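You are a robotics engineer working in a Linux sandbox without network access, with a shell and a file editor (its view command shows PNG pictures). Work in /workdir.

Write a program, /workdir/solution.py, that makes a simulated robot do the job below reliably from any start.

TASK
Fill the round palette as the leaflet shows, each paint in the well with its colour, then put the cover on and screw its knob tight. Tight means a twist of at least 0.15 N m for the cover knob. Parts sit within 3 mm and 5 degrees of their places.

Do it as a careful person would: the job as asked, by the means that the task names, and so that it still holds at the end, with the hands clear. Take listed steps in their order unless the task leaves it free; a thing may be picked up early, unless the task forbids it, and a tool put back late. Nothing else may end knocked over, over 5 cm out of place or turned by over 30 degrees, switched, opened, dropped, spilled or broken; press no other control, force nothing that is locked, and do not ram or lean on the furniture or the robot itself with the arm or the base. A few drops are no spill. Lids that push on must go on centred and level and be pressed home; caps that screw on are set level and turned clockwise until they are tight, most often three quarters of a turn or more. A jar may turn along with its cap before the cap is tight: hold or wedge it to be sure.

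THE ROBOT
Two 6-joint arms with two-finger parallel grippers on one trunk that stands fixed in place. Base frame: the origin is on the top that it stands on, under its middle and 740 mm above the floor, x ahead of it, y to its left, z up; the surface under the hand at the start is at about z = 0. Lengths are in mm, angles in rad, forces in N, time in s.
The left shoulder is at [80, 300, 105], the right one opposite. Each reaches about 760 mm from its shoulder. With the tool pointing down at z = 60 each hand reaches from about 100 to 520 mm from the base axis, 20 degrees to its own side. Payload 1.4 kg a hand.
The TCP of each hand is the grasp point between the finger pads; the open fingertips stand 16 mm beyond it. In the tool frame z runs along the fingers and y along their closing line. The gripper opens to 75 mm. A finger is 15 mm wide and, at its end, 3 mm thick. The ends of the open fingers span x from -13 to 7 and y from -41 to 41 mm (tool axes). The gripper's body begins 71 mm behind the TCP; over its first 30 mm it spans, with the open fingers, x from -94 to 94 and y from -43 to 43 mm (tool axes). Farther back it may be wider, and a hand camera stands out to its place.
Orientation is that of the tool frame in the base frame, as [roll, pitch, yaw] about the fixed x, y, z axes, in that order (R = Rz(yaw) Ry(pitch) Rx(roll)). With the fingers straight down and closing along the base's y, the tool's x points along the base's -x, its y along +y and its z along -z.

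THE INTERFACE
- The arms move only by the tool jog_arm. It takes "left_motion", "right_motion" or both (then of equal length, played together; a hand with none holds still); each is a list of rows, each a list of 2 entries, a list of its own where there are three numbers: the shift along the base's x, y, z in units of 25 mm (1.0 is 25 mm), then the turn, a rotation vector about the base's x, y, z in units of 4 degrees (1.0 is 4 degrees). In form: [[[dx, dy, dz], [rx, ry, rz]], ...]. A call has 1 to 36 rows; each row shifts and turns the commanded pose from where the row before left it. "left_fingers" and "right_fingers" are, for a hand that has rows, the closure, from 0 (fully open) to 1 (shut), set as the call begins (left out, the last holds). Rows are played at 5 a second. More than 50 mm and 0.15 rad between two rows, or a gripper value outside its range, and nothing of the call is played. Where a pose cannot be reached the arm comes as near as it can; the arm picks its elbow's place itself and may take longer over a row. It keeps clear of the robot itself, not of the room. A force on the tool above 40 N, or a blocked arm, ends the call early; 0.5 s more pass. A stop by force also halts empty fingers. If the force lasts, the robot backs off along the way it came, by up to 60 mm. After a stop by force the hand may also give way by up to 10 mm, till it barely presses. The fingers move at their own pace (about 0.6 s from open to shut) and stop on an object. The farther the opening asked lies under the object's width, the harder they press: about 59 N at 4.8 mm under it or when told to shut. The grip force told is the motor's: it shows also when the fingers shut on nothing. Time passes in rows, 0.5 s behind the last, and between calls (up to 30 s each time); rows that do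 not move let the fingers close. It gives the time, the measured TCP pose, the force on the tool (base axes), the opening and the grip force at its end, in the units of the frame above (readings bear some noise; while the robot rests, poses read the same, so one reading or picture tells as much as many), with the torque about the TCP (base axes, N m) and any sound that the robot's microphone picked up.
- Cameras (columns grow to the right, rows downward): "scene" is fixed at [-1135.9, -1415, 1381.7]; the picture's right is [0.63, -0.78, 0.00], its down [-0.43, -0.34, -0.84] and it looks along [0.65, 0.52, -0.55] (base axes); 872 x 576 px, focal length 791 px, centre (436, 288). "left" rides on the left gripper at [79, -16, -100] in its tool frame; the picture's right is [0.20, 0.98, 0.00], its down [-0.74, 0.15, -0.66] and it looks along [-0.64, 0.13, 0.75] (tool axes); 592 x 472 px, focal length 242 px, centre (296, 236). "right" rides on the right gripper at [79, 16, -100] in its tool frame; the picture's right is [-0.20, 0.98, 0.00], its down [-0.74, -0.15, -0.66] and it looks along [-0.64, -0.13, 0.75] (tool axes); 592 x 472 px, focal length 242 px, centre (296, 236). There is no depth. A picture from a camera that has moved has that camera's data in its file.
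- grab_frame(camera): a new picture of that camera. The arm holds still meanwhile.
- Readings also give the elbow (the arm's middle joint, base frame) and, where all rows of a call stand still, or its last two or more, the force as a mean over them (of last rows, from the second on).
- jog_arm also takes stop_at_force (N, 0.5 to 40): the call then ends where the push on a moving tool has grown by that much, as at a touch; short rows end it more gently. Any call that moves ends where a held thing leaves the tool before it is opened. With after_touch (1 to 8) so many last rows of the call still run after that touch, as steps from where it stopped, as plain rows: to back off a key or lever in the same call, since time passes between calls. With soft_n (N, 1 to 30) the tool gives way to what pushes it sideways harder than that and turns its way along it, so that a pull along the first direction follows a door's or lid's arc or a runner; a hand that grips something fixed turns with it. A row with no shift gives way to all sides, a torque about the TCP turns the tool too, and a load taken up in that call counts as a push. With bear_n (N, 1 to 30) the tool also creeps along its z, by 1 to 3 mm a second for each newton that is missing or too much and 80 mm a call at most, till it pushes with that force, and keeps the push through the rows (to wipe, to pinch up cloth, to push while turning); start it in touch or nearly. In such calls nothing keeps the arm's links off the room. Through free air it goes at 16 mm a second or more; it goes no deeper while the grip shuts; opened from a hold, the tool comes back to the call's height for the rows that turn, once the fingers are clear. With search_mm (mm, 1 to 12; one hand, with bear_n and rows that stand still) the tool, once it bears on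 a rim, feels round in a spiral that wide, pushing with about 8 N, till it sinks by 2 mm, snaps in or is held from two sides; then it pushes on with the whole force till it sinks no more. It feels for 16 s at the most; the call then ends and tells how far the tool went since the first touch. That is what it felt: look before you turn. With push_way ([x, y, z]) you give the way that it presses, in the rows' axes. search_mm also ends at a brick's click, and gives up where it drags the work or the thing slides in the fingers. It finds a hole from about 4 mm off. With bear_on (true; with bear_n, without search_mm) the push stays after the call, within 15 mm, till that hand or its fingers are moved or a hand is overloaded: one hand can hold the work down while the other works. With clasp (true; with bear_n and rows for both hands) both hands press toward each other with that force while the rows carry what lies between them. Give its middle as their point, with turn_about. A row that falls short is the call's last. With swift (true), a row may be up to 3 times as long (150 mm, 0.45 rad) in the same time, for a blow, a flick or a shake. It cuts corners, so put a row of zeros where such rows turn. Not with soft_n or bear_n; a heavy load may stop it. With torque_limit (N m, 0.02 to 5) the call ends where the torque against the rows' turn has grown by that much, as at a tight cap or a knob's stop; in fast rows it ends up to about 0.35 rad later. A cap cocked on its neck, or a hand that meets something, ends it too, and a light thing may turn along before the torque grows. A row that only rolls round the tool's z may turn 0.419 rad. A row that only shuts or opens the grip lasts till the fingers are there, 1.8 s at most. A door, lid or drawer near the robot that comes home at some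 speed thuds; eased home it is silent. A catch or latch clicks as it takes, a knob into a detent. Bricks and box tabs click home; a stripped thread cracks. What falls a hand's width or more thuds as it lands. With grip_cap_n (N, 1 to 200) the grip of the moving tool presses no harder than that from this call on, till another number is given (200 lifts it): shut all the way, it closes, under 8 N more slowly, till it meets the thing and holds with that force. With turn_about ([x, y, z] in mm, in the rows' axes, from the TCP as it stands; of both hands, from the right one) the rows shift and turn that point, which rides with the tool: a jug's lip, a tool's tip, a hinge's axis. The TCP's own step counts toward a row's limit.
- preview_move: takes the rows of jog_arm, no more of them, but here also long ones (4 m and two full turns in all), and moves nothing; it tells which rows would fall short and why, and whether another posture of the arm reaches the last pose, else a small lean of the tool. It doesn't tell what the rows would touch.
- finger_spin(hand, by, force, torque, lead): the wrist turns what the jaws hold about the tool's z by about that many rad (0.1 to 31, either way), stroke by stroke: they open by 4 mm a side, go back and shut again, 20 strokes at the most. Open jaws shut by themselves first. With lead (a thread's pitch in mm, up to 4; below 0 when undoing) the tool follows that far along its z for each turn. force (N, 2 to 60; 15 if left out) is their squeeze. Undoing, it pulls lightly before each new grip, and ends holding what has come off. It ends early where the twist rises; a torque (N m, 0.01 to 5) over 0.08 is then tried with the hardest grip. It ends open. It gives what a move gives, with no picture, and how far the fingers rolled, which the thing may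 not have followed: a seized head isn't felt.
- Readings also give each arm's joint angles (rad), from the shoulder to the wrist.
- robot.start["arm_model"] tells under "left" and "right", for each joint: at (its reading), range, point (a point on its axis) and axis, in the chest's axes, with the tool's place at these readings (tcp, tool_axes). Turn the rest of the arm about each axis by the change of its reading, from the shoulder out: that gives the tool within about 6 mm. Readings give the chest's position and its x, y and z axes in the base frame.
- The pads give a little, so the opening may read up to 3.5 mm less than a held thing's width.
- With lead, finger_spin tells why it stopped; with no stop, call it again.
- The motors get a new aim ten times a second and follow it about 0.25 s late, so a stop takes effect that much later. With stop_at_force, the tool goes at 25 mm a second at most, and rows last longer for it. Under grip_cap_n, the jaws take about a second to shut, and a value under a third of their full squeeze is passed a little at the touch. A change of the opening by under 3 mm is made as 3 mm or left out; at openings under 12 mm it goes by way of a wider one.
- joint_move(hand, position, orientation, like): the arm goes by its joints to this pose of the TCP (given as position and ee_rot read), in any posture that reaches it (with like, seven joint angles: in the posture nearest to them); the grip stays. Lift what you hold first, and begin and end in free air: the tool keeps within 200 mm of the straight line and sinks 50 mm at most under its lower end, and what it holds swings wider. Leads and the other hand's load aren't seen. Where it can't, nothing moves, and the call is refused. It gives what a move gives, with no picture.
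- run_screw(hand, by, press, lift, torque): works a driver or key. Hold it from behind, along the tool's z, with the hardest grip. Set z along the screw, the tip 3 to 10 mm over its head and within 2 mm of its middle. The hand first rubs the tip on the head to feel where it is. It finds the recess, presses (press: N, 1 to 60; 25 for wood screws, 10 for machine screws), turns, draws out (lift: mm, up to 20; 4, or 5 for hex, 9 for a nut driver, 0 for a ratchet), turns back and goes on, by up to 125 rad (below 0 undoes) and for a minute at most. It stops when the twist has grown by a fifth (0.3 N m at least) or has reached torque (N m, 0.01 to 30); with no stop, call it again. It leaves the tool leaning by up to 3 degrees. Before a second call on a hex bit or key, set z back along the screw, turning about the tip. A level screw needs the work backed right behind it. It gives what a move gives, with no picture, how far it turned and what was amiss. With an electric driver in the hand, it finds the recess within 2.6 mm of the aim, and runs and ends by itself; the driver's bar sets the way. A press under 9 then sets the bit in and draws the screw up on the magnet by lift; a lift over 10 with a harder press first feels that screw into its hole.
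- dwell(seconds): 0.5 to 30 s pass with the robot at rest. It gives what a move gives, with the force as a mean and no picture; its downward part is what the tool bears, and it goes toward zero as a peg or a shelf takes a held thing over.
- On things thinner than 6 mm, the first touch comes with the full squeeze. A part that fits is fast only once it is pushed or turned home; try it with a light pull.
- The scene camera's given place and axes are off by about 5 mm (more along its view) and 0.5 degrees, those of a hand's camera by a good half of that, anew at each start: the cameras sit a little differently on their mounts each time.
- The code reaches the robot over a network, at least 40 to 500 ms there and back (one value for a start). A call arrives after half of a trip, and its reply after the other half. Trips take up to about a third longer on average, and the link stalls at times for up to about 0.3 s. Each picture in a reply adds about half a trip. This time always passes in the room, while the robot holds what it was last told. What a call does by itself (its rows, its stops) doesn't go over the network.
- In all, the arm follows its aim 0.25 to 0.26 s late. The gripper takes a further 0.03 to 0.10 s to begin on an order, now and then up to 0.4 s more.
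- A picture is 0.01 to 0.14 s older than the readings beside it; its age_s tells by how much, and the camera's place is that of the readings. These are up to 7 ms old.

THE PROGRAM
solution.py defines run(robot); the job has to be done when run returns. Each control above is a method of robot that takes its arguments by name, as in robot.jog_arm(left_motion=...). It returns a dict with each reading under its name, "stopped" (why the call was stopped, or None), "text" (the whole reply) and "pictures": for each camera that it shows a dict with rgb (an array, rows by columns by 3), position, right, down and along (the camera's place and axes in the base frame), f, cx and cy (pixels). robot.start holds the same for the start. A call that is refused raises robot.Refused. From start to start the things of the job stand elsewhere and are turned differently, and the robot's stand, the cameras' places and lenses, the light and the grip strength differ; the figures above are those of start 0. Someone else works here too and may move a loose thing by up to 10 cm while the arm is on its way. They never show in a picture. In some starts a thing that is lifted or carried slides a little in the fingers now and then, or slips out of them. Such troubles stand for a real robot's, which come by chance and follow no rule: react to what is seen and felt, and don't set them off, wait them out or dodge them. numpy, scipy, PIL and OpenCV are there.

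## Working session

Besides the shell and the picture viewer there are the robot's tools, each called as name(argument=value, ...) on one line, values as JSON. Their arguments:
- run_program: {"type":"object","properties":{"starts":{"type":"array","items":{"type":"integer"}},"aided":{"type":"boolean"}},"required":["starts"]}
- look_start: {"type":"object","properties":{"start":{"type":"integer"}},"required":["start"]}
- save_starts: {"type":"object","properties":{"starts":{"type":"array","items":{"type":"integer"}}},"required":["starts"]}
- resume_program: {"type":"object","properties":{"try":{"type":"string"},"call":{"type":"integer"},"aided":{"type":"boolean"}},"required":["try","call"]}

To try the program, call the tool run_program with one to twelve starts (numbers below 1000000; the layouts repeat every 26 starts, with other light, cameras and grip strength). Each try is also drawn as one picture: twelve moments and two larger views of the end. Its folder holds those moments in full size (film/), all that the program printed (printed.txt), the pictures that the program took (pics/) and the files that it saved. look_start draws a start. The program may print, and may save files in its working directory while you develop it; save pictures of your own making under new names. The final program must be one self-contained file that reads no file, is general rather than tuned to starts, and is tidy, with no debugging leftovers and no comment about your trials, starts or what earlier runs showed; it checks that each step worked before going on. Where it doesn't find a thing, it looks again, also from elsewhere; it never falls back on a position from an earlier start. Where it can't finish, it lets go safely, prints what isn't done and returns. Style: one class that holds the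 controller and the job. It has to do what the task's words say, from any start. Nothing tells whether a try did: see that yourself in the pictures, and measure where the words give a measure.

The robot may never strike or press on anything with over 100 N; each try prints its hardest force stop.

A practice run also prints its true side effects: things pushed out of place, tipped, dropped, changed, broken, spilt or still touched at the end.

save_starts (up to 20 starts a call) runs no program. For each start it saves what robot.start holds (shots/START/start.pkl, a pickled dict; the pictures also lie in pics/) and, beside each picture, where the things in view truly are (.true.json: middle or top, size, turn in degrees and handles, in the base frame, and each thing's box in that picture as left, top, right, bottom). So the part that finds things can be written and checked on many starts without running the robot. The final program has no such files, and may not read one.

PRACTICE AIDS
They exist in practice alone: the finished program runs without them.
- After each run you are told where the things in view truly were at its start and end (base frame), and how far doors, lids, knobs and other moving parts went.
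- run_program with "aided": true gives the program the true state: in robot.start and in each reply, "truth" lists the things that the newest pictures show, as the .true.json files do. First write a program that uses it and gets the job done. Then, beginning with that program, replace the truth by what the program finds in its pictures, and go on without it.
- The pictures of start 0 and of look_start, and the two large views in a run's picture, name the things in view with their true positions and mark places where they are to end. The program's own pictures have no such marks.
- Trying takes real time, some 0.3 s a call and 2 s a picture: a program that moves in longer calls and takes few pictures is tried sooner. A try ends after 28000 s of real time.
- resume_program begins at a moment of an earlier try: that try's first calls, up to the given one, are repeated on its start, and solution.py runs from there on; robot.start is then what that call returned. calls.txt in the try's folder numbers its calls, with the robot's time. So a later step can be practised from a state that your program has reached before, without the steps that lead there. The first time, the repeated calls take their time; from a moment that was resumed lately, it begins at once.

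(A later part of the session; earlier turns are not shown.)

```bash
cd /workdir && ls && wc -l src/*.py && cat src/a_head.py
```

```text
__pycache__
build.sh
core.py
dev0.py
dev1.py
dev10.py
dev11.py
dev12.py
dev13.py
dev14.py
dev15.py
dev16.py
dev17.py
dev18.py
dev19.py
dev2.py
dev20.py
dev21.py
dev22.py
dev23.py
dev24.py
dev25.py
dev26.py
dev27.py
dev28.py
dev29.py
dev3.py
dev30.py
dev31.py
dev32.py
dev33.py
dev34.py
dev35.py
dev36.py
dev37.py
dev38.py
dev39.py
dev4.py
dev40.py
dev41.py
dev42.py
dev43.py
dev44.py
dev45.py
dev46.py
dev47.py
dev48.py
dev49.py
dev5.py
dev50.py
dev51.py
dev52.py
dev53.py
dev6.py
dev7.py
dev8.py
dev9.py
devlib.py
e1.py
e2.py
e3.py
e4.py
e5.py
ed.py
kin.py
mk.sh
mont.py
pics
runs
shots
solution.py
src
start0
tmp
   377 src/a_head.py
   206 src/b_model.py
   467 src/c_see.py
   170 src/d_move.py
   176 src/e_plan.py
   229 src/f_job.py
    79 src/g_knob.py
    66 src/h_main.py
    81 src/z_dev.py
    23 src/z_exp1.py
    20 src/z_exp10.py
    29 src/z_exp2.py
    13 src/z_exp3.py
    11 src/z_exp4.py
    11 src/z_exp5.py
    44 src/z_exp6.py
    19 src/z_exp7.py
    33 src/z_exp8.py
    38 src/z_exp9.py
     6 src/z_full.py
  2098 total
"""Fill the colour-wheel palette, put its cover on and screw the knob tight.

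Every part is found by fitting its outline to the pictures of the hand cameras.  A Kalman filter
over these fits calibrates both arms while they work.  The right hand does all the fitting and
aligns each part with its seat in one and the same picture; parts beyond its reach, or lying the
wrong way round for its wrist, are first set down on a free spot.  Lengths are in mm.
"""
import contextlib
import itertools
import re
from types import SimpleNamespace

import cv2
import numpy as np
from scipy.spatial.transform import Rotation

DEG = np.pi / 180
HANDS = ("left", "right")

# The parts, in the leaflet's order, with the bearing of their seats on the palette.
POTS = {"black": 60, "grey": 300, "brown": 180}
PANS = {"pink": 225, "red": 270, "orange": 315, "yellow": 0,
        "green": 45, "teal": 90, "blue": 135, "purple": 180}
PARTS = [*POTS, *PANS, "cover", "knob"]
THINGS = ["palette", *PARTS]

# Paints in a white-balanced picture: hue, its tolerance, least saturation, colour against white.
PAINTS = {"pink": (330, 15, 0.22, (1.0, 0.54, 0.77)), "red": (0, 9, 0.35, (0.76, 0.24, 0.24)),
          "orange": (18, 8, 0.5, (0.94, 0.44, 0.22)), "yellow": (47, 8, 0.56, (0.95, 0.78, 0.17)),
          "green": (110, 28, 0.25, (0.31, 0.62, 0.25)), "teal": (183, 20, 0.28, (0.2, 0.67, 0.69)),
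          "blue": (227, 19, 0.3, (0.25, 0.36, 0.74)), "purple": (272, 22, 0.25, (0.4, 0.24, 0.58))}

# The palette.
PALETTE_RADIUS, RIM_Z, FLOOR_Z, POST_Z = 113.0, 20.8, 12.0, 70.0
WELL_RADIUS, RING_RADIUS, DAB_RADII = 74.0, 28.54, (75.2, 100.65)

# The leaflet stands against the back wall and leans back from its front edge.
LEAFLET_WIDTH, LEAFLET_DEPTH, LEAFLET_LEAN = 420.0, 193.0, 35 * DEG

# Each kind of thing: height, width between the fingers, where it is gripped, radius of its footprint.
HEIGHT = {"pan": 20.0, "pot": 20.0, "cover": 37.0, "knob": 17.0}
WIDTH = {"pan": 38.8, "pot": 27.0, "cover": 30.0, "knob": 32.0, "palette": 8.0}
TIPS_ABOVE_FOOT = {"pan": 10.5, "pot": 10.5, "cover": 23.0, "knob": 5.0, "palette": 61.0}
RADIUS = {"pan": 41.0, "pot": 13.5, "cover": 111.0, "knob": 16.0, "palette": PALETTE_RADIUS}

# A pan can also be carried by its two slanted sides, touched about its middle: its width there.
ACROSS_WIDTH = 57.0

# The round things as obstacles: the radius and the top of each of their discs.
DISCS = {"pot": [(13.5, 20)], "knob": [(16, 17)], "cover": [(111, 19), (15, 37)],
         "palette": [(PALETTE_RADIUS, RIM_Z - 3), (9, POST_Z)]}

# How high the hand waits above a grip, and how much wider than the part it opens.
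HOVER, SLACK = 36.0, 17.0

# The height of a part's foot where it enters its seat, and how far it then sinks.
MOUTH_Z = {"pan": RIM_Z, "pot": RIM_Z, "cover": POST_Z - 17, "knob": POST_Z}
SINK = {"pan": 9.0, "pot": 9.0, "cover": 9.0, "knob": 4.5}

# The knob's thread, and the twist in N m that it is given beyond the wrist's own friction.
PITCH, TWIST = 1.25, 0.3

# The arms: joint angles are counted from the posture with the upper arm up and the tool down.
UPPER_ARM, FOREARM, WRIST, SHOULDER = 264.0, np.array([245.0, 0, 60]), 74.0, 20.0
TCP_FROM_WRIST = np.array([44.0, 0, 166.3])
TOOL_DOWN = np.diag([-1.0, 1, -1, 1])
OPEN_WIDTH, TIP_Z = 75.0, 15.0
FRICTION_BAND = np.array([6, 12, 10, 9, 9, 7]) * 1e-3
JOINT_PLAY = np.array([1.4, 0.6, 0.35, 1.2, 0.5, 0.35]) * 1e-3
JOINT_DRIFT = np.array([0.14, 0.22, 0.16, 0.14, 0.28, 0.16]) * DEG
JOINT_LIMITS = np.array([[-2.5, -1.4, -1.4, -3.0, -1.4, -2.0], [2.5, 2.0, 1.44, -0.07, 1.4, 2.0]])
ARM_STATES = 16

# Balls that fill the right hand: place in the tool's frame, and radius.  Those of a finger move
# out with it; the last one stands for the camera's line of sight.
FINGER_BALLS = np.array([[0, 1, -2, 10.5], [-35, 6, -26, 10.5], [-4, 12, -60, 17.5], [-77, 9, -64, 21.5]])
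HAND_BALLS = np.array([[-43, 0, -72, 50], [82, 18, -118, 20], [40, 8, -35, 6]])

# Capsules of the robot's body as the right arm meets it: two ends, and radius.  They are the pole's
# foot, the pole, the feet of both arms, and the other arm at rest.
BODY = np.array([[-4, 0, 0, -4, 0, 31, 55], [38, 0, 0, -167, 0, 500, 25], [60, -370, 46, 60, -230, 46, 41],
                 [60, 370, 46, 60, 230, 46, 41], [80, 300, 105, 57, 300, 370, 60], [260, 330, 150, 300, 335, 330, 90]])

# Places to look from: hand, and the wrist's swing, radius, height, lean and roll.
LOOKOUTS = [
    ("right", 25, 300, 190, 0, 0), ("right", -25, 250, 190, 0, 0), ("right", 35, 250, 190, 0, -50),
    ("right", 35, 160, 190, 0, -100), ("right", -40, 200, 240, 15, -50), ("right", -10, 300, 240, 15, 0),
    ("right", 95, 160, 190, 0, 100), ("right", 5, 300, 240, 15, 100), ("right", -25, 300, 190, 15, 100),
    ("right", -100, 160, 240, 15, -50),
    ("left", 35, 250, 240, 15, 0), ("left", 35, 300, 240, 15, -100), ("left", 20, 300, 190, 0, 100),
    ("left", 50, 250, 190, 15, 100), ("left", 80, 200, 240, 15, 50), ("left", 5, 300, 190, 0, -50),
    ("left", 35, 160, 190, 0, -100)]
REST = (-8, 240, 185, 0, 0)


def kind_of(name):
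    return "pan" if name in PANS else "pot" if name in POTS else name


def title_of(name):
    return f"the {name} {kind_of(name)}" if kind_of(name) != name else f"the {name}"


def frame(position=(0, 0, 0), turn=(0, 0, 0)):
    """A 4 x 4 pose from a position and a rotation vector."""
    pose = np.eye(4)
    pose[:3, :3] = cv2.Rodrigues(np.array(turn, float))[0]
    pose[:3, 3] = position
    return pose


def upright(x, y, z=0.0, yaw=0.0):
    return frame((x, y, z), (0, 0, yaw))


def inverse(pose):
    return np.linalg.inv(pose)


def carry(pose, points):
    return np.asarray(points, float) @ pose[:3, :3].T + pose[:3, 3]


def nudged(pose, step):
    """The pose turned about its own origin by step[:3] and shifted by step[3:], in outer axes."""
    moved = frame(turn=step[:3]) @ pose
    moved[:3, 3] = pose[:3, 3] + step[3:]
    return moved


def raised(pose, height):
    return frame((0, 0, height)) @ pose


def backed(tool, height):
    """The tool drawn back along its fingers until it is so much higher."""
    return tool @ frame((0, 0, height / tool[2, 2]))


def difference(pose, origin):
    """The step that nudges origin into pose."""
    turn = Rotation.from_matrix(pose[:3, :3] @ origin[:3, :3].T).as_rotvec()
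    return np.r_[turn, pose[:3, 3] - origin[:3, 3]]


def yaw_of(pose):
    return np.arctan2(pose[1, 0] - pose[0, 1], pose[0, 0] + pose[1, 1])


def lean_of(pose):
    return np.arccos(np.clip(pose[2, 2], -1, 1))


def wrapped(angle):
    return (angle + np.pi) % (2 * np.pi) - np.pi


def length(vector):
    return np.linalg.norm(vector, axis=-1)


def unit(vector):
    return vector / np.maximum(length(vector), 1e-9)[..., None]


def spokes(count):
    """Level unit vectors, evenly spread."""
    angle = np.arange(count) * 2 * np.pi / count
    return np.stack([np.cos(angle), np.sin(angle), 0 * angle], 1)


def grid(reach, step):
    """Level offsets on a square grid."""
    ticks = np.arange(-reach, reach + 1e-6, step)
    return np.stack(np.broadcast_arrays(ticks[:, None], ticks, 0.0), -1).reshape(-1, 3)


def seat_of(name):
    """Where a part belongs, in the palette's frame."""
    if name in PANS:
        return upright(0, 0, FLOOR_Z, PANS[name] * DEG) @ upright(WELL_RADIUS, 0)
    if name in POTS:
        return upright(0, 0, FLOOR_Z, POTS[name] * DEG) @ upright(RING_RADIUS, 0)
    return upright(0, 0, RIM_Z + (HEIGHT["cover"] if name == "knob" else 0))


# An outline is an array of edge samples.  Each has four vectors: its place, the edge's
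# direction, the way to its brighter side, and the side from which it shows (zero: any side).

def line(start, end, count, bright, shows=(0, 0, 0)):
    start, end = np.array(start, float), np.array(end, float)
    places = start + (end - start) * np.linspace(0.1, 0.9, count)[:, None]
    return np.stack(np.broadcast_arrays(places, unit(end - start), bright, shows), 1)


def circle(centre, radius, count, bright, shows=0):
    out = spokes(count)
    return np.stack([centre + radius * out, np.cross([0, 0, 1], out), bright * out, shows * out], 1)


def placed(pose, outline):
    moved = outline @ pose[:3, :3].T
    moved[:, 0] += pose[:3, 3]
    return moved


def trapezoid(inset, z):
    """The corners of a pan, clockwise from above, drawn in by inset."""
    def corner(x, side):
        half = (WELL_RADIUS + x) * np.tan(np.pi / 8) - (2.45 + inset) / np.cos(np.pi / 8)
        return x, side * half, z
    x = WIDTH["pan"] / 2 - inset
    return np.array([corner(x, 1), corner(x, -1), corner(-x, -1), corner(-x, 1)])


def polygon(corners, spacing, shows=0):
    """The sides of a level clockwise polygon that is darker than what surrounds it."""
    sides = []
    for start, end in zip(corners, np.roll(corners, -1, 0)):
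        out = unit(np.cross([0, 0, 1], end - start))
        sides.append(line(start, end, round(length(end - start) / spacing), out, shows * out))
    return np.concatenate(sides)


def palette_outline():
    edges = [circle([0, 0, RIM_Z], PALETTE_RADIUS, 160, -1)]
    for name in PANS:
        well = seat_of(name)
        edges.append(placed(well, polygon(trapezoid(-0.58, RIM_Z - FLOOR_Z), 5)))
        edges.append(placed(well, line((-24.1, -20, RIM_Z - FLOOR_Z), (-24.1, 20, RIM_Z - FLOOR_Z),
                                       8, (1, 0, 0))))
    for name in POTS:
        centre = np.r_[seat_of(name)[:2, 3], RIM_Z]
        edges += [circle(centre, 14.08, 20, 1), circle(centre, 17.12, 20, -1)]
    return np.concatenate(edges)


def finger_outline(side):
    """The silhouette of the end of a wide open finger, in the tool's frame."""
    y = side * OPEN_WIDTH / 2
    return np.concatenate([
        line((7, y + side * 2.39, 13), (7, y + side * 5.24, -3), 10, (0, side, 0)),
        line((-10.39, y, 9), (-28.38, y, -16), 10, (0, -side, 0)),
        line((6, y + side * 0.5, 14.66), (6, y + side * 2, 14.66), 3, (0, 0, 1))])


OUTLINES = {
    "fingers": np.concatenate([finger_outline(-1), finger_outline(1)]),
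    "palette": palette_outline(),
    "pan": np.concatenate([polygon(trapezoid(1.96, 20), 2.5, 1), polygon(trapezoid(1.96, 18.5), 2.5, -1)]),
    "pot": circle([0, 0, 20], 11.94, 60, 1),
    "cover": np.concatenate([circle([0, 0, 37], 4.75, 30, 1), circle([0, 0, 37], 14.75, 40, 0, -1),
                             circle([0, 0, 17.2], 14.9, 40, 0, 1), circle([0, 0, 16.6], 110.7, 48, -1, -1)]),
    "knob": np.concatenate([circle([0, 0, 17], 4.2, 20, 1), circle([0, 0, 16.1], 15.7, 48, 1, -1),
                            circle([0, 0, 2.6], 15.6, 48, 1, 1)]),
}

# Between the fingers, the far side of a pot's paint is lost in the shade.
HELD_OUTLINES = {**OUTLINES, "pot": np.concatenate([
    circle([0, 0, 20], 11.94, 60, 1, 1), circle([0, 0, 20], 13.5, 40, 0, -1), circle([0, 0, 0], 13.5, 40, 0, 1)])}


def cylinder(radius, bottom, top):
    rim = radius * spokes(16)
    return np.concatenate([rim + [0, 0, bottom], rim + [0, 0, top]])


# Convex hulls of what hides other things.
HULLS = {"pan": np.concatenate([trapezoid(0, 0), trapezoid(0, 20)]), "pot": cylinder(13.5, 0, 20),
         "cover": cylinder(15, 17, 37), "knob": cylinder(16, 0, 17), "palette": cylinder(4, 6, POST_Z)}

# Sections through a finger, from its tip to its root: z, the two ends in x, thickness.
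FINGER = [(15, -6, 7, 2.5), (-4, -20, 8, 7), (-35, -42, 10, 21), (-58, -68, 12, 36), (-72, -94, 14, 40)]


def gripper_hulls(width):
    """Convex pieces of the gripper with its fingers width apart, in the tool's frame."""
    hulls = [np.array(list(itertools.product((-94, 2), (-50, 50), (-62, -100))), float)]
    for side in (-1, 1):
        rings = [[(x, side * (width / 2 + y), z) for x in (back, front) for y in (0, thick)]
                 for z, back, front, thick in FINGER]
        hulls += [np.array(low + high, float) for low, high in zip(rings, rings[1:])]
    return hulls


def gripper_points(width):
    """Points all over the gripper and its camera, in the tool's frame."""
    hulls = gripper_hulls(width)
    return np.concatenate([(hull[:, None] + hull)[np.triu_indices(len(hull))] / 2 for hull in hulls]
                          + [cylinder(34, -130, -90) + [75, 0, 0]])


OPEN_GRIPPER = gripper_points(60)


def clearing_z(name):
    """How high a part's foot has to be to come over its seat."""
    return 43.0 if name in PANS else POST_Z + 10


def width_of(name, hold):
    """How wide a thing is between the fingers, given their pose in its frame or the reverse."""
    return ACROSS_WIDTH if name in PANS and abs(hold[1, 1]) > 0.7 else WIDTH[kind_of(name)]


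def opening_for(name, hold):
    return min(width_of(name, hold) + SLACK, OPEN_WIDTH)


def hold_of(name, turn, tilt=0.0, sway=0.0):
    """The tool's pose in the frame of a thing that it grips."""
    low = (tilt or sway) and name not in ("cover", "palette")
    tips = 7.5 if low else TIPS_ABOVE_FOOT[kind_of(name)]
    hold = upright(0, 0, tips, turn) @ TOOL_DOWN @ frame(turn=(sway, tilt, 0)) @ frame((0, 0, -TIP_Z))
    if width_of(name, hold) == ACROSS_WIDTH:
        ends = [[(x, 0, z) for x in (back, front)] for z, back, front, _ in FINGER[:2]]
        edges = carry(hold, np.linspace(*ends, 20).reshape(-1, 3))
        hold[0, 3] += 1.5 - edges[edges[:, 2] < HEIGHT["pan"], 0].max()
    return hold


PAN_SIDES = polygon(trapezoid(0, 0), 40)


def gap_to(name, pose, points):
    """How far points lie from a thing at pose."""
    local = carry(inverse(pose), points)
    if name in PANS:
        outside = (local @ PAN_SIDES[:, 2].T - (PAN_SIDES[:, 0] * PAN_SIDES[:, 2]).sum(1)).max(-1)
        layers = [(outside, HEIGHT["pan"])]
    else:
        layers = [(length(local[..., :2]) - radius, top) for radius, top in DISCS[kind_of(name)]]
    return np.min([np.hypot(outside.clip(0), (local[..., 2] - top).clip(0)) for outside, top in layers], 0)


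def project(view, points):
    """Pixels of points in the base frame; those behind the camera land outside the picture."""
    local = (points - view.pose[:3, 3]) @ view.pose[:3, :3]
    return view.focal * local[..., :2] / np.maximum(local[..., 2:], 5.0) + view.centre


def cast(view, pixels, z):
    """Where the rays through these pixels meet the level z."""
    flat = (np.asarray(pixels, float) - view.centre) / view.focal
    rays = np.concatenate([flat, np.ones_like(flat[..., :1])], -1) @ view.pose[:3, :3].T
    return view.pose[:3, 3] + rays * (z - view.pose[2, 3]) / np.minimum(rays[..., 2:], -0.05)


def sample(image, pixels):
    """Nearest values of an image at pixels; zero outside it."""
    column, row = np.moveaxis(np.floor(np.clip(pixels, -1, 9999)).astype(int), -1, 0)
    inside = (column >= 0) & (row >= 0) & (column < image.shape[1]) & (row < image.shape[0])
    values = image[np.where(inside, row, 0), np.where(inside, column, 0)]
    values[~inside] = 0
    return values


def paint_mask(hsv, colour):
    hue, tolerance, saturation, _ = PAINTS[colour]
    off = np.abs((hsv[..., 0] - hue + 180) % 360 - 180)
    return (off < tolerance) & (hsv[..., 1] > saturation) & (hsv[..., 2] > 25)


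def wood_mask(hsv):
    return (np.abs(hsv[..., 0] - 37) < 12) & (np.abs(hsv[..., 1] - 0.37) < 0.2) & (hsv[..., 2] > 25)


TABLE = (grid(500, 5) + [300, -100, 0]).reshape(201, 201, 3)


class Failure(Exception):
    """A step did not work out."""


class OutOfReach(Failure):
    """An arm can't get to where it has to."""
```

```bash
cd /workdir && cat src/e_plan.py src/f_job.py
```

```text
    # ------------------------------------------------------------ planning

    def leeway(self, hand, tool, width, rise=24):
        """How far a hand stays from the robot's body at a pose and behind it, if the arm reaches both."""
        gaps = []
        for z in (0, rise):
            joints = self.joints_for(hand, backed(tool, z), 0.03)
            if joints is None:
                return -np.inf
            gaps.append(self.body_gap(hand, joints, width))
        return min(gaps)

    def can_work(self, hand, tool, rise=24):
        return self.leeway(hand, tool, 55, rise) > 18

    def hindrance(self, hand, tool, width):
        """How many poses round a grip the controller refuses an empty hand; endless if on the way to it."""
        if self.leeway(hand, tool, width) > 25:
            return 0
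        self.take_turn(hand)
        if abs(self.readings[hand + "_grip_width"] - width) > 2:
            self.set_fingers(hand, width)
        way = self.route(hand, backed(tool, HOVER), width)[::2]
        way += [self.within_reach(hand, backed(tool, z)) for z in (20, 10, 0)]
        ring = [self.within_reach(hand, frame(radius * out) @ tool) for radius in (4, 8) for out in spokes(6)]
        refused = self.refused(hand, way + ring)
        return np.inf if refused and refused[0] < len(way) else len(refused)

    def gaps(self, name, points):
        """How far points stay from all things but the named one, the leaflet included."""
        things = dict(self.known)
        if "palette" in things and name != "palette":
            things.update({part: things["palette"] @ seat_of(part) for part in self.seated})
        things.pop(name, None)
        return np.min([self.leaflet_gap(points) - 8] + [gap_to(*thing, points) for thing in things.items()], 0)

    def room(self, name, pose, hold):
        """How far the gripper, opened for this hold, stays from the table and the other things."""
        points = carry(pose @ hold, gripper_points(opening_for(name, hold)))
        return min(25.0, points[:, 2].min() + 10, self.gaps(name, points).min())

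    def seat_turns(self, name, hold, palette):
        """The turns about its axis at which a part held so may be fitted, the best first."""
        if name in PANS:
            return [0.0]
        if name in POTS:
            yaws = np.array([0, 180, 12, -12, 168, 192]) * DEG
        else:
            swing = self.posture_of("right", palette @ hold_of(name, 0))[0]
            yaws = swing - yaw_of(palette) + np.array([0, 30, -30, 60, -60, 90, -90]) * DEG
        return yaws - yaw_of(hold @ TOOL_DOWN)

    def seat_for(self, name, hold, shift=(0, 0, 0)):
        """The pose in the palette's frame at which the right hand can fit a part held so, or None."""
        width = width_of(name, hold)
        low = carry(hold, gripper_points(width))[:, 2].min() < TIPS_ABOVE_FOOT[kind_of(name)] - 3
        if name != "cover" and (low or width == ACROSS_WIDTH or lean_of(hold @ TOOL_DOWN) > 7 * DEG):
            return None
        palette, rise = frame(shift) @ self.known["palette"], clearing_z(name) - seat_of(name)[2, 3] - 5
        for turn in self.seat_turns(name, hold, palette):
            seat = seat_of(name) @ upright(0, 0, 0, turn)
            if self.can_work("right", palette @ seat @ hold, rise):
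                return seat
        return None

    def reaches_seat(self, name, shift=(0, 0, 0)):
        """Whether the right hand can fit a part at all, with the palette shifted so."""
        return any(self.seat_for(name, hold_of(name, turn * DEG), shift) is not None for turn in (-90, 90))

    def misses(self, tool):
        """How often something was tried in vain at about this tool pose."""
        return sum(length(difference(tool, tried) * [60, 60, 60, 1, 1, 1]) < 25 for tried in self.tried)

    def holds(self, hand, name, pose, slants):
        """The ways in which a hand can grip a part at pose, each with what it costs."""
        found = []
        for turn, (tilt, sway) in itertools.product(range(0, 360, 90 if name in PANS else 15), slants):
            hold = hold_of(name, turn * DEG, tilt * DEG, sway * DEG)
            tool, across = pose @ hold, width_of(name, hold) == ACROSS_WIDTH
            leeway = -np.inf if across and sway else self.leeway(hand, tool, opening_for(name, hold))
            room = self.room(name, pose, hold) if leeway > -5 else 0
            if room > 2:
                cost = abs(tilt) + 3 * abs(sway) + 4 * abs(self.posture_of(hand, tool)[5])
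                cost += 150 / room + 3 * max(20 - leeway, 0)
                found.append((cost + 100 * (across + self.misses(tool)), hand, hold))
        return found

    def fitting_holds(self, name, pose):
        """The holds from which the right hand can go on to fit the part, the best first."""
        found = sorted(self.holds("right", name, pose, [(0, 0)]), key=lambda way: way[0])
        later = not self.reaches_seat(name)
        return (hold for cost, _, hold in found if cost < 100 and (later or self.seat_for(name, hold) is not None))

    def slanted_holds(self, name):
        """The ways in which either hand can grip a thing where it is, the best first."""
        sways = (0, -6, 6, -12, 12) if name in PANS else (0,)
        slants = list(itertools.product(range(-40, 41, 8), sways))
        ways = [way for hand in HANDS for way in self.holds(hand, name, self.known[name], slants)]
        yield from (way[1:] for way in sorted(ways, key=lambda way: way[0])[:60])

    def is_free(self, name, pose, hold, gap):
        """Whether a part held so can be set down at pose, with this gap to all other things."""
        footprint = carry(pose, OUTLINES[kind_of(name)][::3, 0] * [1, 1, 0])
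        return self.gaps(name, footprint).min() > gap + 3 and self.room(name, pose, hold) > gap

    def free_spot(self, hand, name, hold):
        """Where a hand can set down a part held so, for the right hand to take and fit it; or None.

        A part whose turn has not come is only put out of the way."""
        spots = grid(300, 20) + [200, -160, 0]
        gaps = self.gaps(name, spots) - (20 if name in PANS else RADIUS[kind_of(name)])
        reach = length(spots[:, :2] - self.arms["right"].base[:2])
        way = length(spots - self.known[name][:3, 3])
        usable = (gaps > 8) & (reach > 210) & (reach < 440) & (spots[:, 0] > 160)
        costs = 1200 / gaps.clip(1, 60) + np.abs(reach - 330) / 6 + way / 30 + (spots[:, 0] - 345).clip(0)
        if name != self.due():
            usable, costs = usable & (way > 80), costs + spots[:, 1] / 3
        for spot in spots[usable][np.argsort(costs[usable])]:
            poses = [upright(*spot, turn) for turn in np.arange(0, 360, 15) * DEG]
            poses = [pose for pose in poses if self.can_work(hand, pose @ hold)
                     and not self.misses(pose @ hold) and self.is_free(name, pose, hold, 6)]
            poses.sort(key=lambda pose: abs(self.posture_of(hand, pose @ hold)[5]))
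            for pose in poses[:None if name in PANS else 1]:
                if all(next(self.fitting_holds(name, pose @ upright(0, 0, 0, turn)), None) is not None
                       for turn in (0, -0.15, 0.15)):
                    return pose
        return None

    def plan_grip(self, name):
        """Which hand can take a part and how, or None.  If it can be, so that it is fitted at once."""
        pose = self.known[name]
        direct = [("right", hold) for hold in itertools.islice(self.fitting_holds(name, pose), 8)]
        best, least, hopeless = None, np.inf, []
        for rank, (hand, hold) in enumerate(itertools.chain(direct, self.slanted_holds(name))):
            if hopeless.count(hand) > 5:
                continue
            cost = rank + 8 * self.hindrance(hand, pose @ hold, opening_for(name, hold))
            if cost < least and (rank < len(direct) or self.free_spot(hand, name, hold) is not None):
                best, least = (hand, hold), cost
            elif cost < least:
                hopeless.append(hand)
            if least <= rank + 1:
                break
        return best

    def plan_fetch(self, name):
        """What to take next, with which hand and how: this part, or else one that is in its way."""
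        way = self.plan_grip(name)
        if way:
            return name, *way
        others = [other for other in self.known if other not in (name, "palette")]
        for other in sorted(others, key=lambda other: length((self.known[other] - self.known[name])[:2, 3])):
            pose = self.known.pop(other)
            helps = self.plan_grip(name)
            self.known[other] = pose
            way = helps and self.plan_grip(other)
            if way:
                return other, *way
        raise Failure("there is no way to take it and bring it to its seat")

    def plan_slide(self):
        """The shortest free shift of the palette that brings its empty seats within reach.

        Gives it with the hand and the hold on the post that can make it."""
        pose, rim = self.known["palette"], PALETTE_RADIUS * spokes(48)
        shifts, ways = grid(100, 10), list(self.slanted_holds("palette"))
        for shift in shifts[np.argsort(length(shifts))]:
            swept = carry(pose, rim) + np.linspace(0.3, 1, 6)[:, None, None] * shift
            if self.gaps("palette", swept).min() > 0 and all(
                    self.reaches_seat(name, shift + slip) for name in PARTS if name not in self.seated
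                    for slip in 8 * spokes(4)):
                for hand, hold in ways:
                    if self.can_work(hand, frame(shift) @ pose @ hold):
                        return hand, hold, shift
        raise Failure("the palette is out of reach")

    # ------------------------------------------------------------ fetching

    def missing(self, names):
        return [name for name in names if name not in self.known and name not in self.seated]

    def survey(self, wanted):
        """Look round the table until the wanted things are found, first with the nearer hand."""
        for nearer, (hand, *lookout) in itertools.product((True, False), LOOKOUTS):
            sides = ["left" if kind_of(name) in ("pan", "knob") and name not in self.lost else "right"
                     for name in self.missing(wanted)]
            if any((side == hand) == nearer for side in sides):
                self.take_turn(hand)
                with contextlib.suppress(OutOfReach):
                    self.travel(hand, self.lookout(hand, *lookout), None if self.arms[hand].held else OPEN_WIDTH)
                self.see_all(self.look(hand), self.missing(wanted))

    def find(self, name):
        self.survey([name])
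        if self.missing([name]):
            raise Failure(f"{title_of(name)} is nowhere to be seen")

    def grips(self, hand, width):
        """Whether the fingers are about so far apart."""
        return abs(self.readings[hand + "_grip_width"] - width) < max(5, 0.15 * width)

    def has_load(self, hand):
        return self.grips(hand, width_of(self.arms[hand].held, self.arms[hand].grip))

    def grasp(self, hand, name, hold):
        """Close a hand on a thing.  Gives its pose in the hand, or None if it lies somewhere else."""
        pose = self.known[name]
        self.take_turn(hand)
        self.tried.append(pose @ hold)
        self.travel(hand, backed(pose @ hold, HOVER), opening_for(name, hold))
        for height in (HOVER, 20, 0, 0, 0):
            if height < HOVER:
                self.settle(hand, backed(pose @ hold, height), 8 if height else 12)
            view = self.look(hand)
            if name == "palette":
                seen = self.see_palette(view)
            elif height == HOVER:
                seen = self.see_all(view, [name])[name]
            else:
                seen = self.see_part(view, name, trusted=True)
                seen = pose if seen is None and self.looks_like(view, name, pose) else seen
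            if seen is None:
                del self.known[name]
            if seen is None or length((seen - pose)[:2, 3]) > 25:
                return None
            if self.known[name][2, 3] == 0:
                seen = upright(*seen[:3, 3], yaw_of(seen))
            pose = seen if name in PANS else seen @ upright(0, 0, 0, yaw_of(inverse(seen) @ pose))
            error = difference(view.tool, pose @ hold)
            if height == 0 and length(error[3:5]) < 1.5 and abs(error[5]) < 1.0:
                break
        self.set_fingers(hand, 0)
        if not self.grips(hand, width_of(name, hold)):
            self.set_fingers(hand, opening_for(name, hold))
            raise Failure("the fingers did not close on it")
        return inverse(view.tool) @ pose

    def pick(self, name, hand, hold):
        """Take a part up, unless it turns out to lie somewhere else."""
        arm, grip = self.arms[hand], self.grasp(hand, name, hold)
        if grip is not None:
            arm.held, arm.grip = name, grip
            arm.grip[1, 3] = 0
            self.lift(hand, 30 if self.known[name][2, 3] == 0 else POST_Z - self.known[name][2, 3])
            self.check_load(self.look(hand))
            self.lost.discard(name)
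            self.tried.clear()

    def slide_palette(self):
        """Draw the palette by its post to where the right hand reaches its empty seats."""
        hand, hold, shift = self.plan_slide()
        if self.grasp(hand, "palette", hold) is not None:
            tool = self.tool_pose(hand)
            knots = [self.aim_at(hand, frame(part * shift) @ tool) for part in np.linspace(0, 1, 6)[1:]]
            self.play(hand, self.paced(hand, knots, 4))
            self.settle(hand, frame(shift) @ tool, 6)
            self.set_fingers(hand, opening_for("palette", hold))
            self.lift(hand, 40)
            self.see_all(self.look(hand))
            self.tried.clear()

    def check_load(self, view):
        if not (self.has_load(view.hand) and self.see_load(view)):
            raise Failure("it is no longer in the fingers")

    def release(self, hand, gap):
        arm = self.arms[hand]
        self.set_fingers(hand, min(width_of(arm.held, arm.grip) + 2 * gap, OPEN_WIDTH))
        arm.held = None

    def set_down(self, hand):
        """Put the held part on a free spot where the right hand can take it."""
        arm = self.arms[hand]
        name = arm.held
        for _ in range(3):
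            spot = self.free_spot(hand, name, inverse(arm.grip))
            if spot is None:
                break
            self.travel(hand, raised(spot @ inverse(arm.grip), 34))
            view = self.look(hand)
            self.see_all(view)
            self.check_load(view)
            self.tried.append(spot @ inverse(arm.grip))
            if self.is_free(name, spot, inverse(arm.grip), 1):
                self.settle(hand, raised(spot @ inverse(arm.grip), 0.5), 6)
                self.release(hand, 8)
                self.known[name] = spot
                self.tried.clear()
                return self.lift(hand, 30)
        raise Failure("there is no free spot for it")

    def fetch(self, name):
        """Get a part into the right hand, held so that it can be fitted, unless it is in its seat."""
        right = self.arms["right"]
        for _ in range(20):
            holder = next((hand for hand in HANDS if self.arms[hand].held), None)
            self.find("palette")
            if name in self.seated or right.held == name and self.seat_for(name, inverse(right.grip)) is not None:
                return
            if holder:
                self.set_down(holder)
            elif name not in self.known:
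                self.find(name)
            elif self.reaches_seat(name):
                self.pick(*self.plan_fetch(name))
            else:
                self.slide_palette()
        raise Failure("it could not be taken")

    # ------------------------------------------------------------ fitting

    def over_seat(self, seat, z):
        """The tool pose that holds the right hand's part over a seat, with its foot at z."""
        return raised(self.known["palette"] @ seat, z - seat[2, 3]) @ inverse(self.arms["right"].grip)

    def sight(self):
        """Look at the palette and the held part.  Tells whether the palette is where it was."""
        view, before = self.look("right"), self.known["palette"]
        seen = self.see_palette(view)
        self.check_load(view)
        if seen is None:
            del self.known["palette"]
        return seen is not None and length((seen - before)[:2, 3]) < 10

    def approach(self, name):
        """Bring the held part to just above its seat.  Gives the seat."""
        for _ in range(4):
            self.find("palette")
            seat = self.seat_for(name, inverse(self.arms["right"].grip))
            if seat is None:
                raise Failure("its seat is out of reach")
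            self.travel("right", self.over_seat(seat, clearing_z(name)))
            if self.sight():
                self.settle("right", self.over_seat(seat, MOUTH_Z[kind_of(name)] + 6), 10)
                if self.sight():
                    return seat
                self.lift("right", clearing_z(name) - MOUTH_Z[kind_of(name)])
        raise Failure("the palette does not stay in its place")

    def load_z(self):
        return (self.tool_pose("right") @ self.arms["right"].grip)[2, 3]

    def shake_down(self, seat, z, width):
        """Lower the held part to z, shaking it so that it finds its way in."""
        end = self.aim_at("right", self.over_seat(seat, z))
        path = np.linspace(self.arms["right"].aim, end, max(round(self.load_z() - z), 2))
        widths = np.r_[np.full(len(path), width), np.linspace(width, 0.3, 6)]
        self.play("right", self.shaken(np.vstack([path, [end] * 6]), widths))

    def gauge_depth(self, z):
        """The held part rests with its foot at z: that tells how far it is from the camera."""
        arm, view = self.arms["right"], self.look("right")
        palette = self.see_palette(view)
        self.check_load(view)
        if palette is not None:
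            part = view.tool @ arm.grip
            ray = carry(part, [0, 0, HEIGHT[kind_of(arm.held)]]) - view.pose[:3, 3]
            excess = (inverse(palette) @ part)[2, 3] - z
            if abs(excess) < 7:
                arm.grip = inverse(view.tool) @ frame(-ray * excess / ray[2]) @ part

    def bounce(self, name, seat):
        """Gauge the held part where it sits up on the edge of its seat, and raise it again."""
        mouth = MOUTH_Z[kind_of(name)]
        self.gauge_depth(mouth - 0.5)
        self.lift("right", 16)
        self.settle("right", self.over_seat(seat, mouth + 6), 8)
        return seat if self.sight() else self.approach(name)

    def insert(self, name):
        """Lower the held part into its seat, feeling round for it if it sits up on the edge."""
        seat, mouth, sink = self.approach(name), MOUTH_Z[kind_of(name)], SINK[kind_of(name)]
        if name == "knob":
            beside = seat @ frame(7 * inverse(self.arms["right"].grip)[:3, 1])
            self.settle("right", self.over_seat(beside, mouth + 6), 4)
            self.shake_down(beside, mouth - 6, 1.2)
            seat = self.bounce(name, seat)
        for attempt, offset in enumerate(np.vstack([np.zeros((2, 3)), 1.6 * spokes(6)])):
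            aim = seat @ frame(offset + ([-0.6, 0, 0] if name in PANS else 0))
            self.shake_down(aim, mouth - sink - 3, 2.3 if attempt else 1.6)
            if self.load_z() < mouth - 0.5 - 0.45 * sink:
                return seat
            seat = self.bounce(name, seat)
        raise Failure("it does not go into its seat")

    def fit_part(self, name):
        """Put a part into its place and check that it sits there.  The knob stays in the fingers."""
        self.fetch(name)
        if name in self.seated:
            return
        seat = self.insert(name)
        if name == "knob":
            self.arms["right"].held = None
            return self.take_as_seated(name)
        if name == "cover":
            self.shake_down(seat, RIM_Z - 3, 1.2)
        self.release("right", 4)
        self.take_as_lost(name)
        for _ in range(2):
            self.lift("right", 30)
            self.see_all(self.look("right"))
            if name in self.seated:
                return
        raise Failure("it does not sit in its seat")
```

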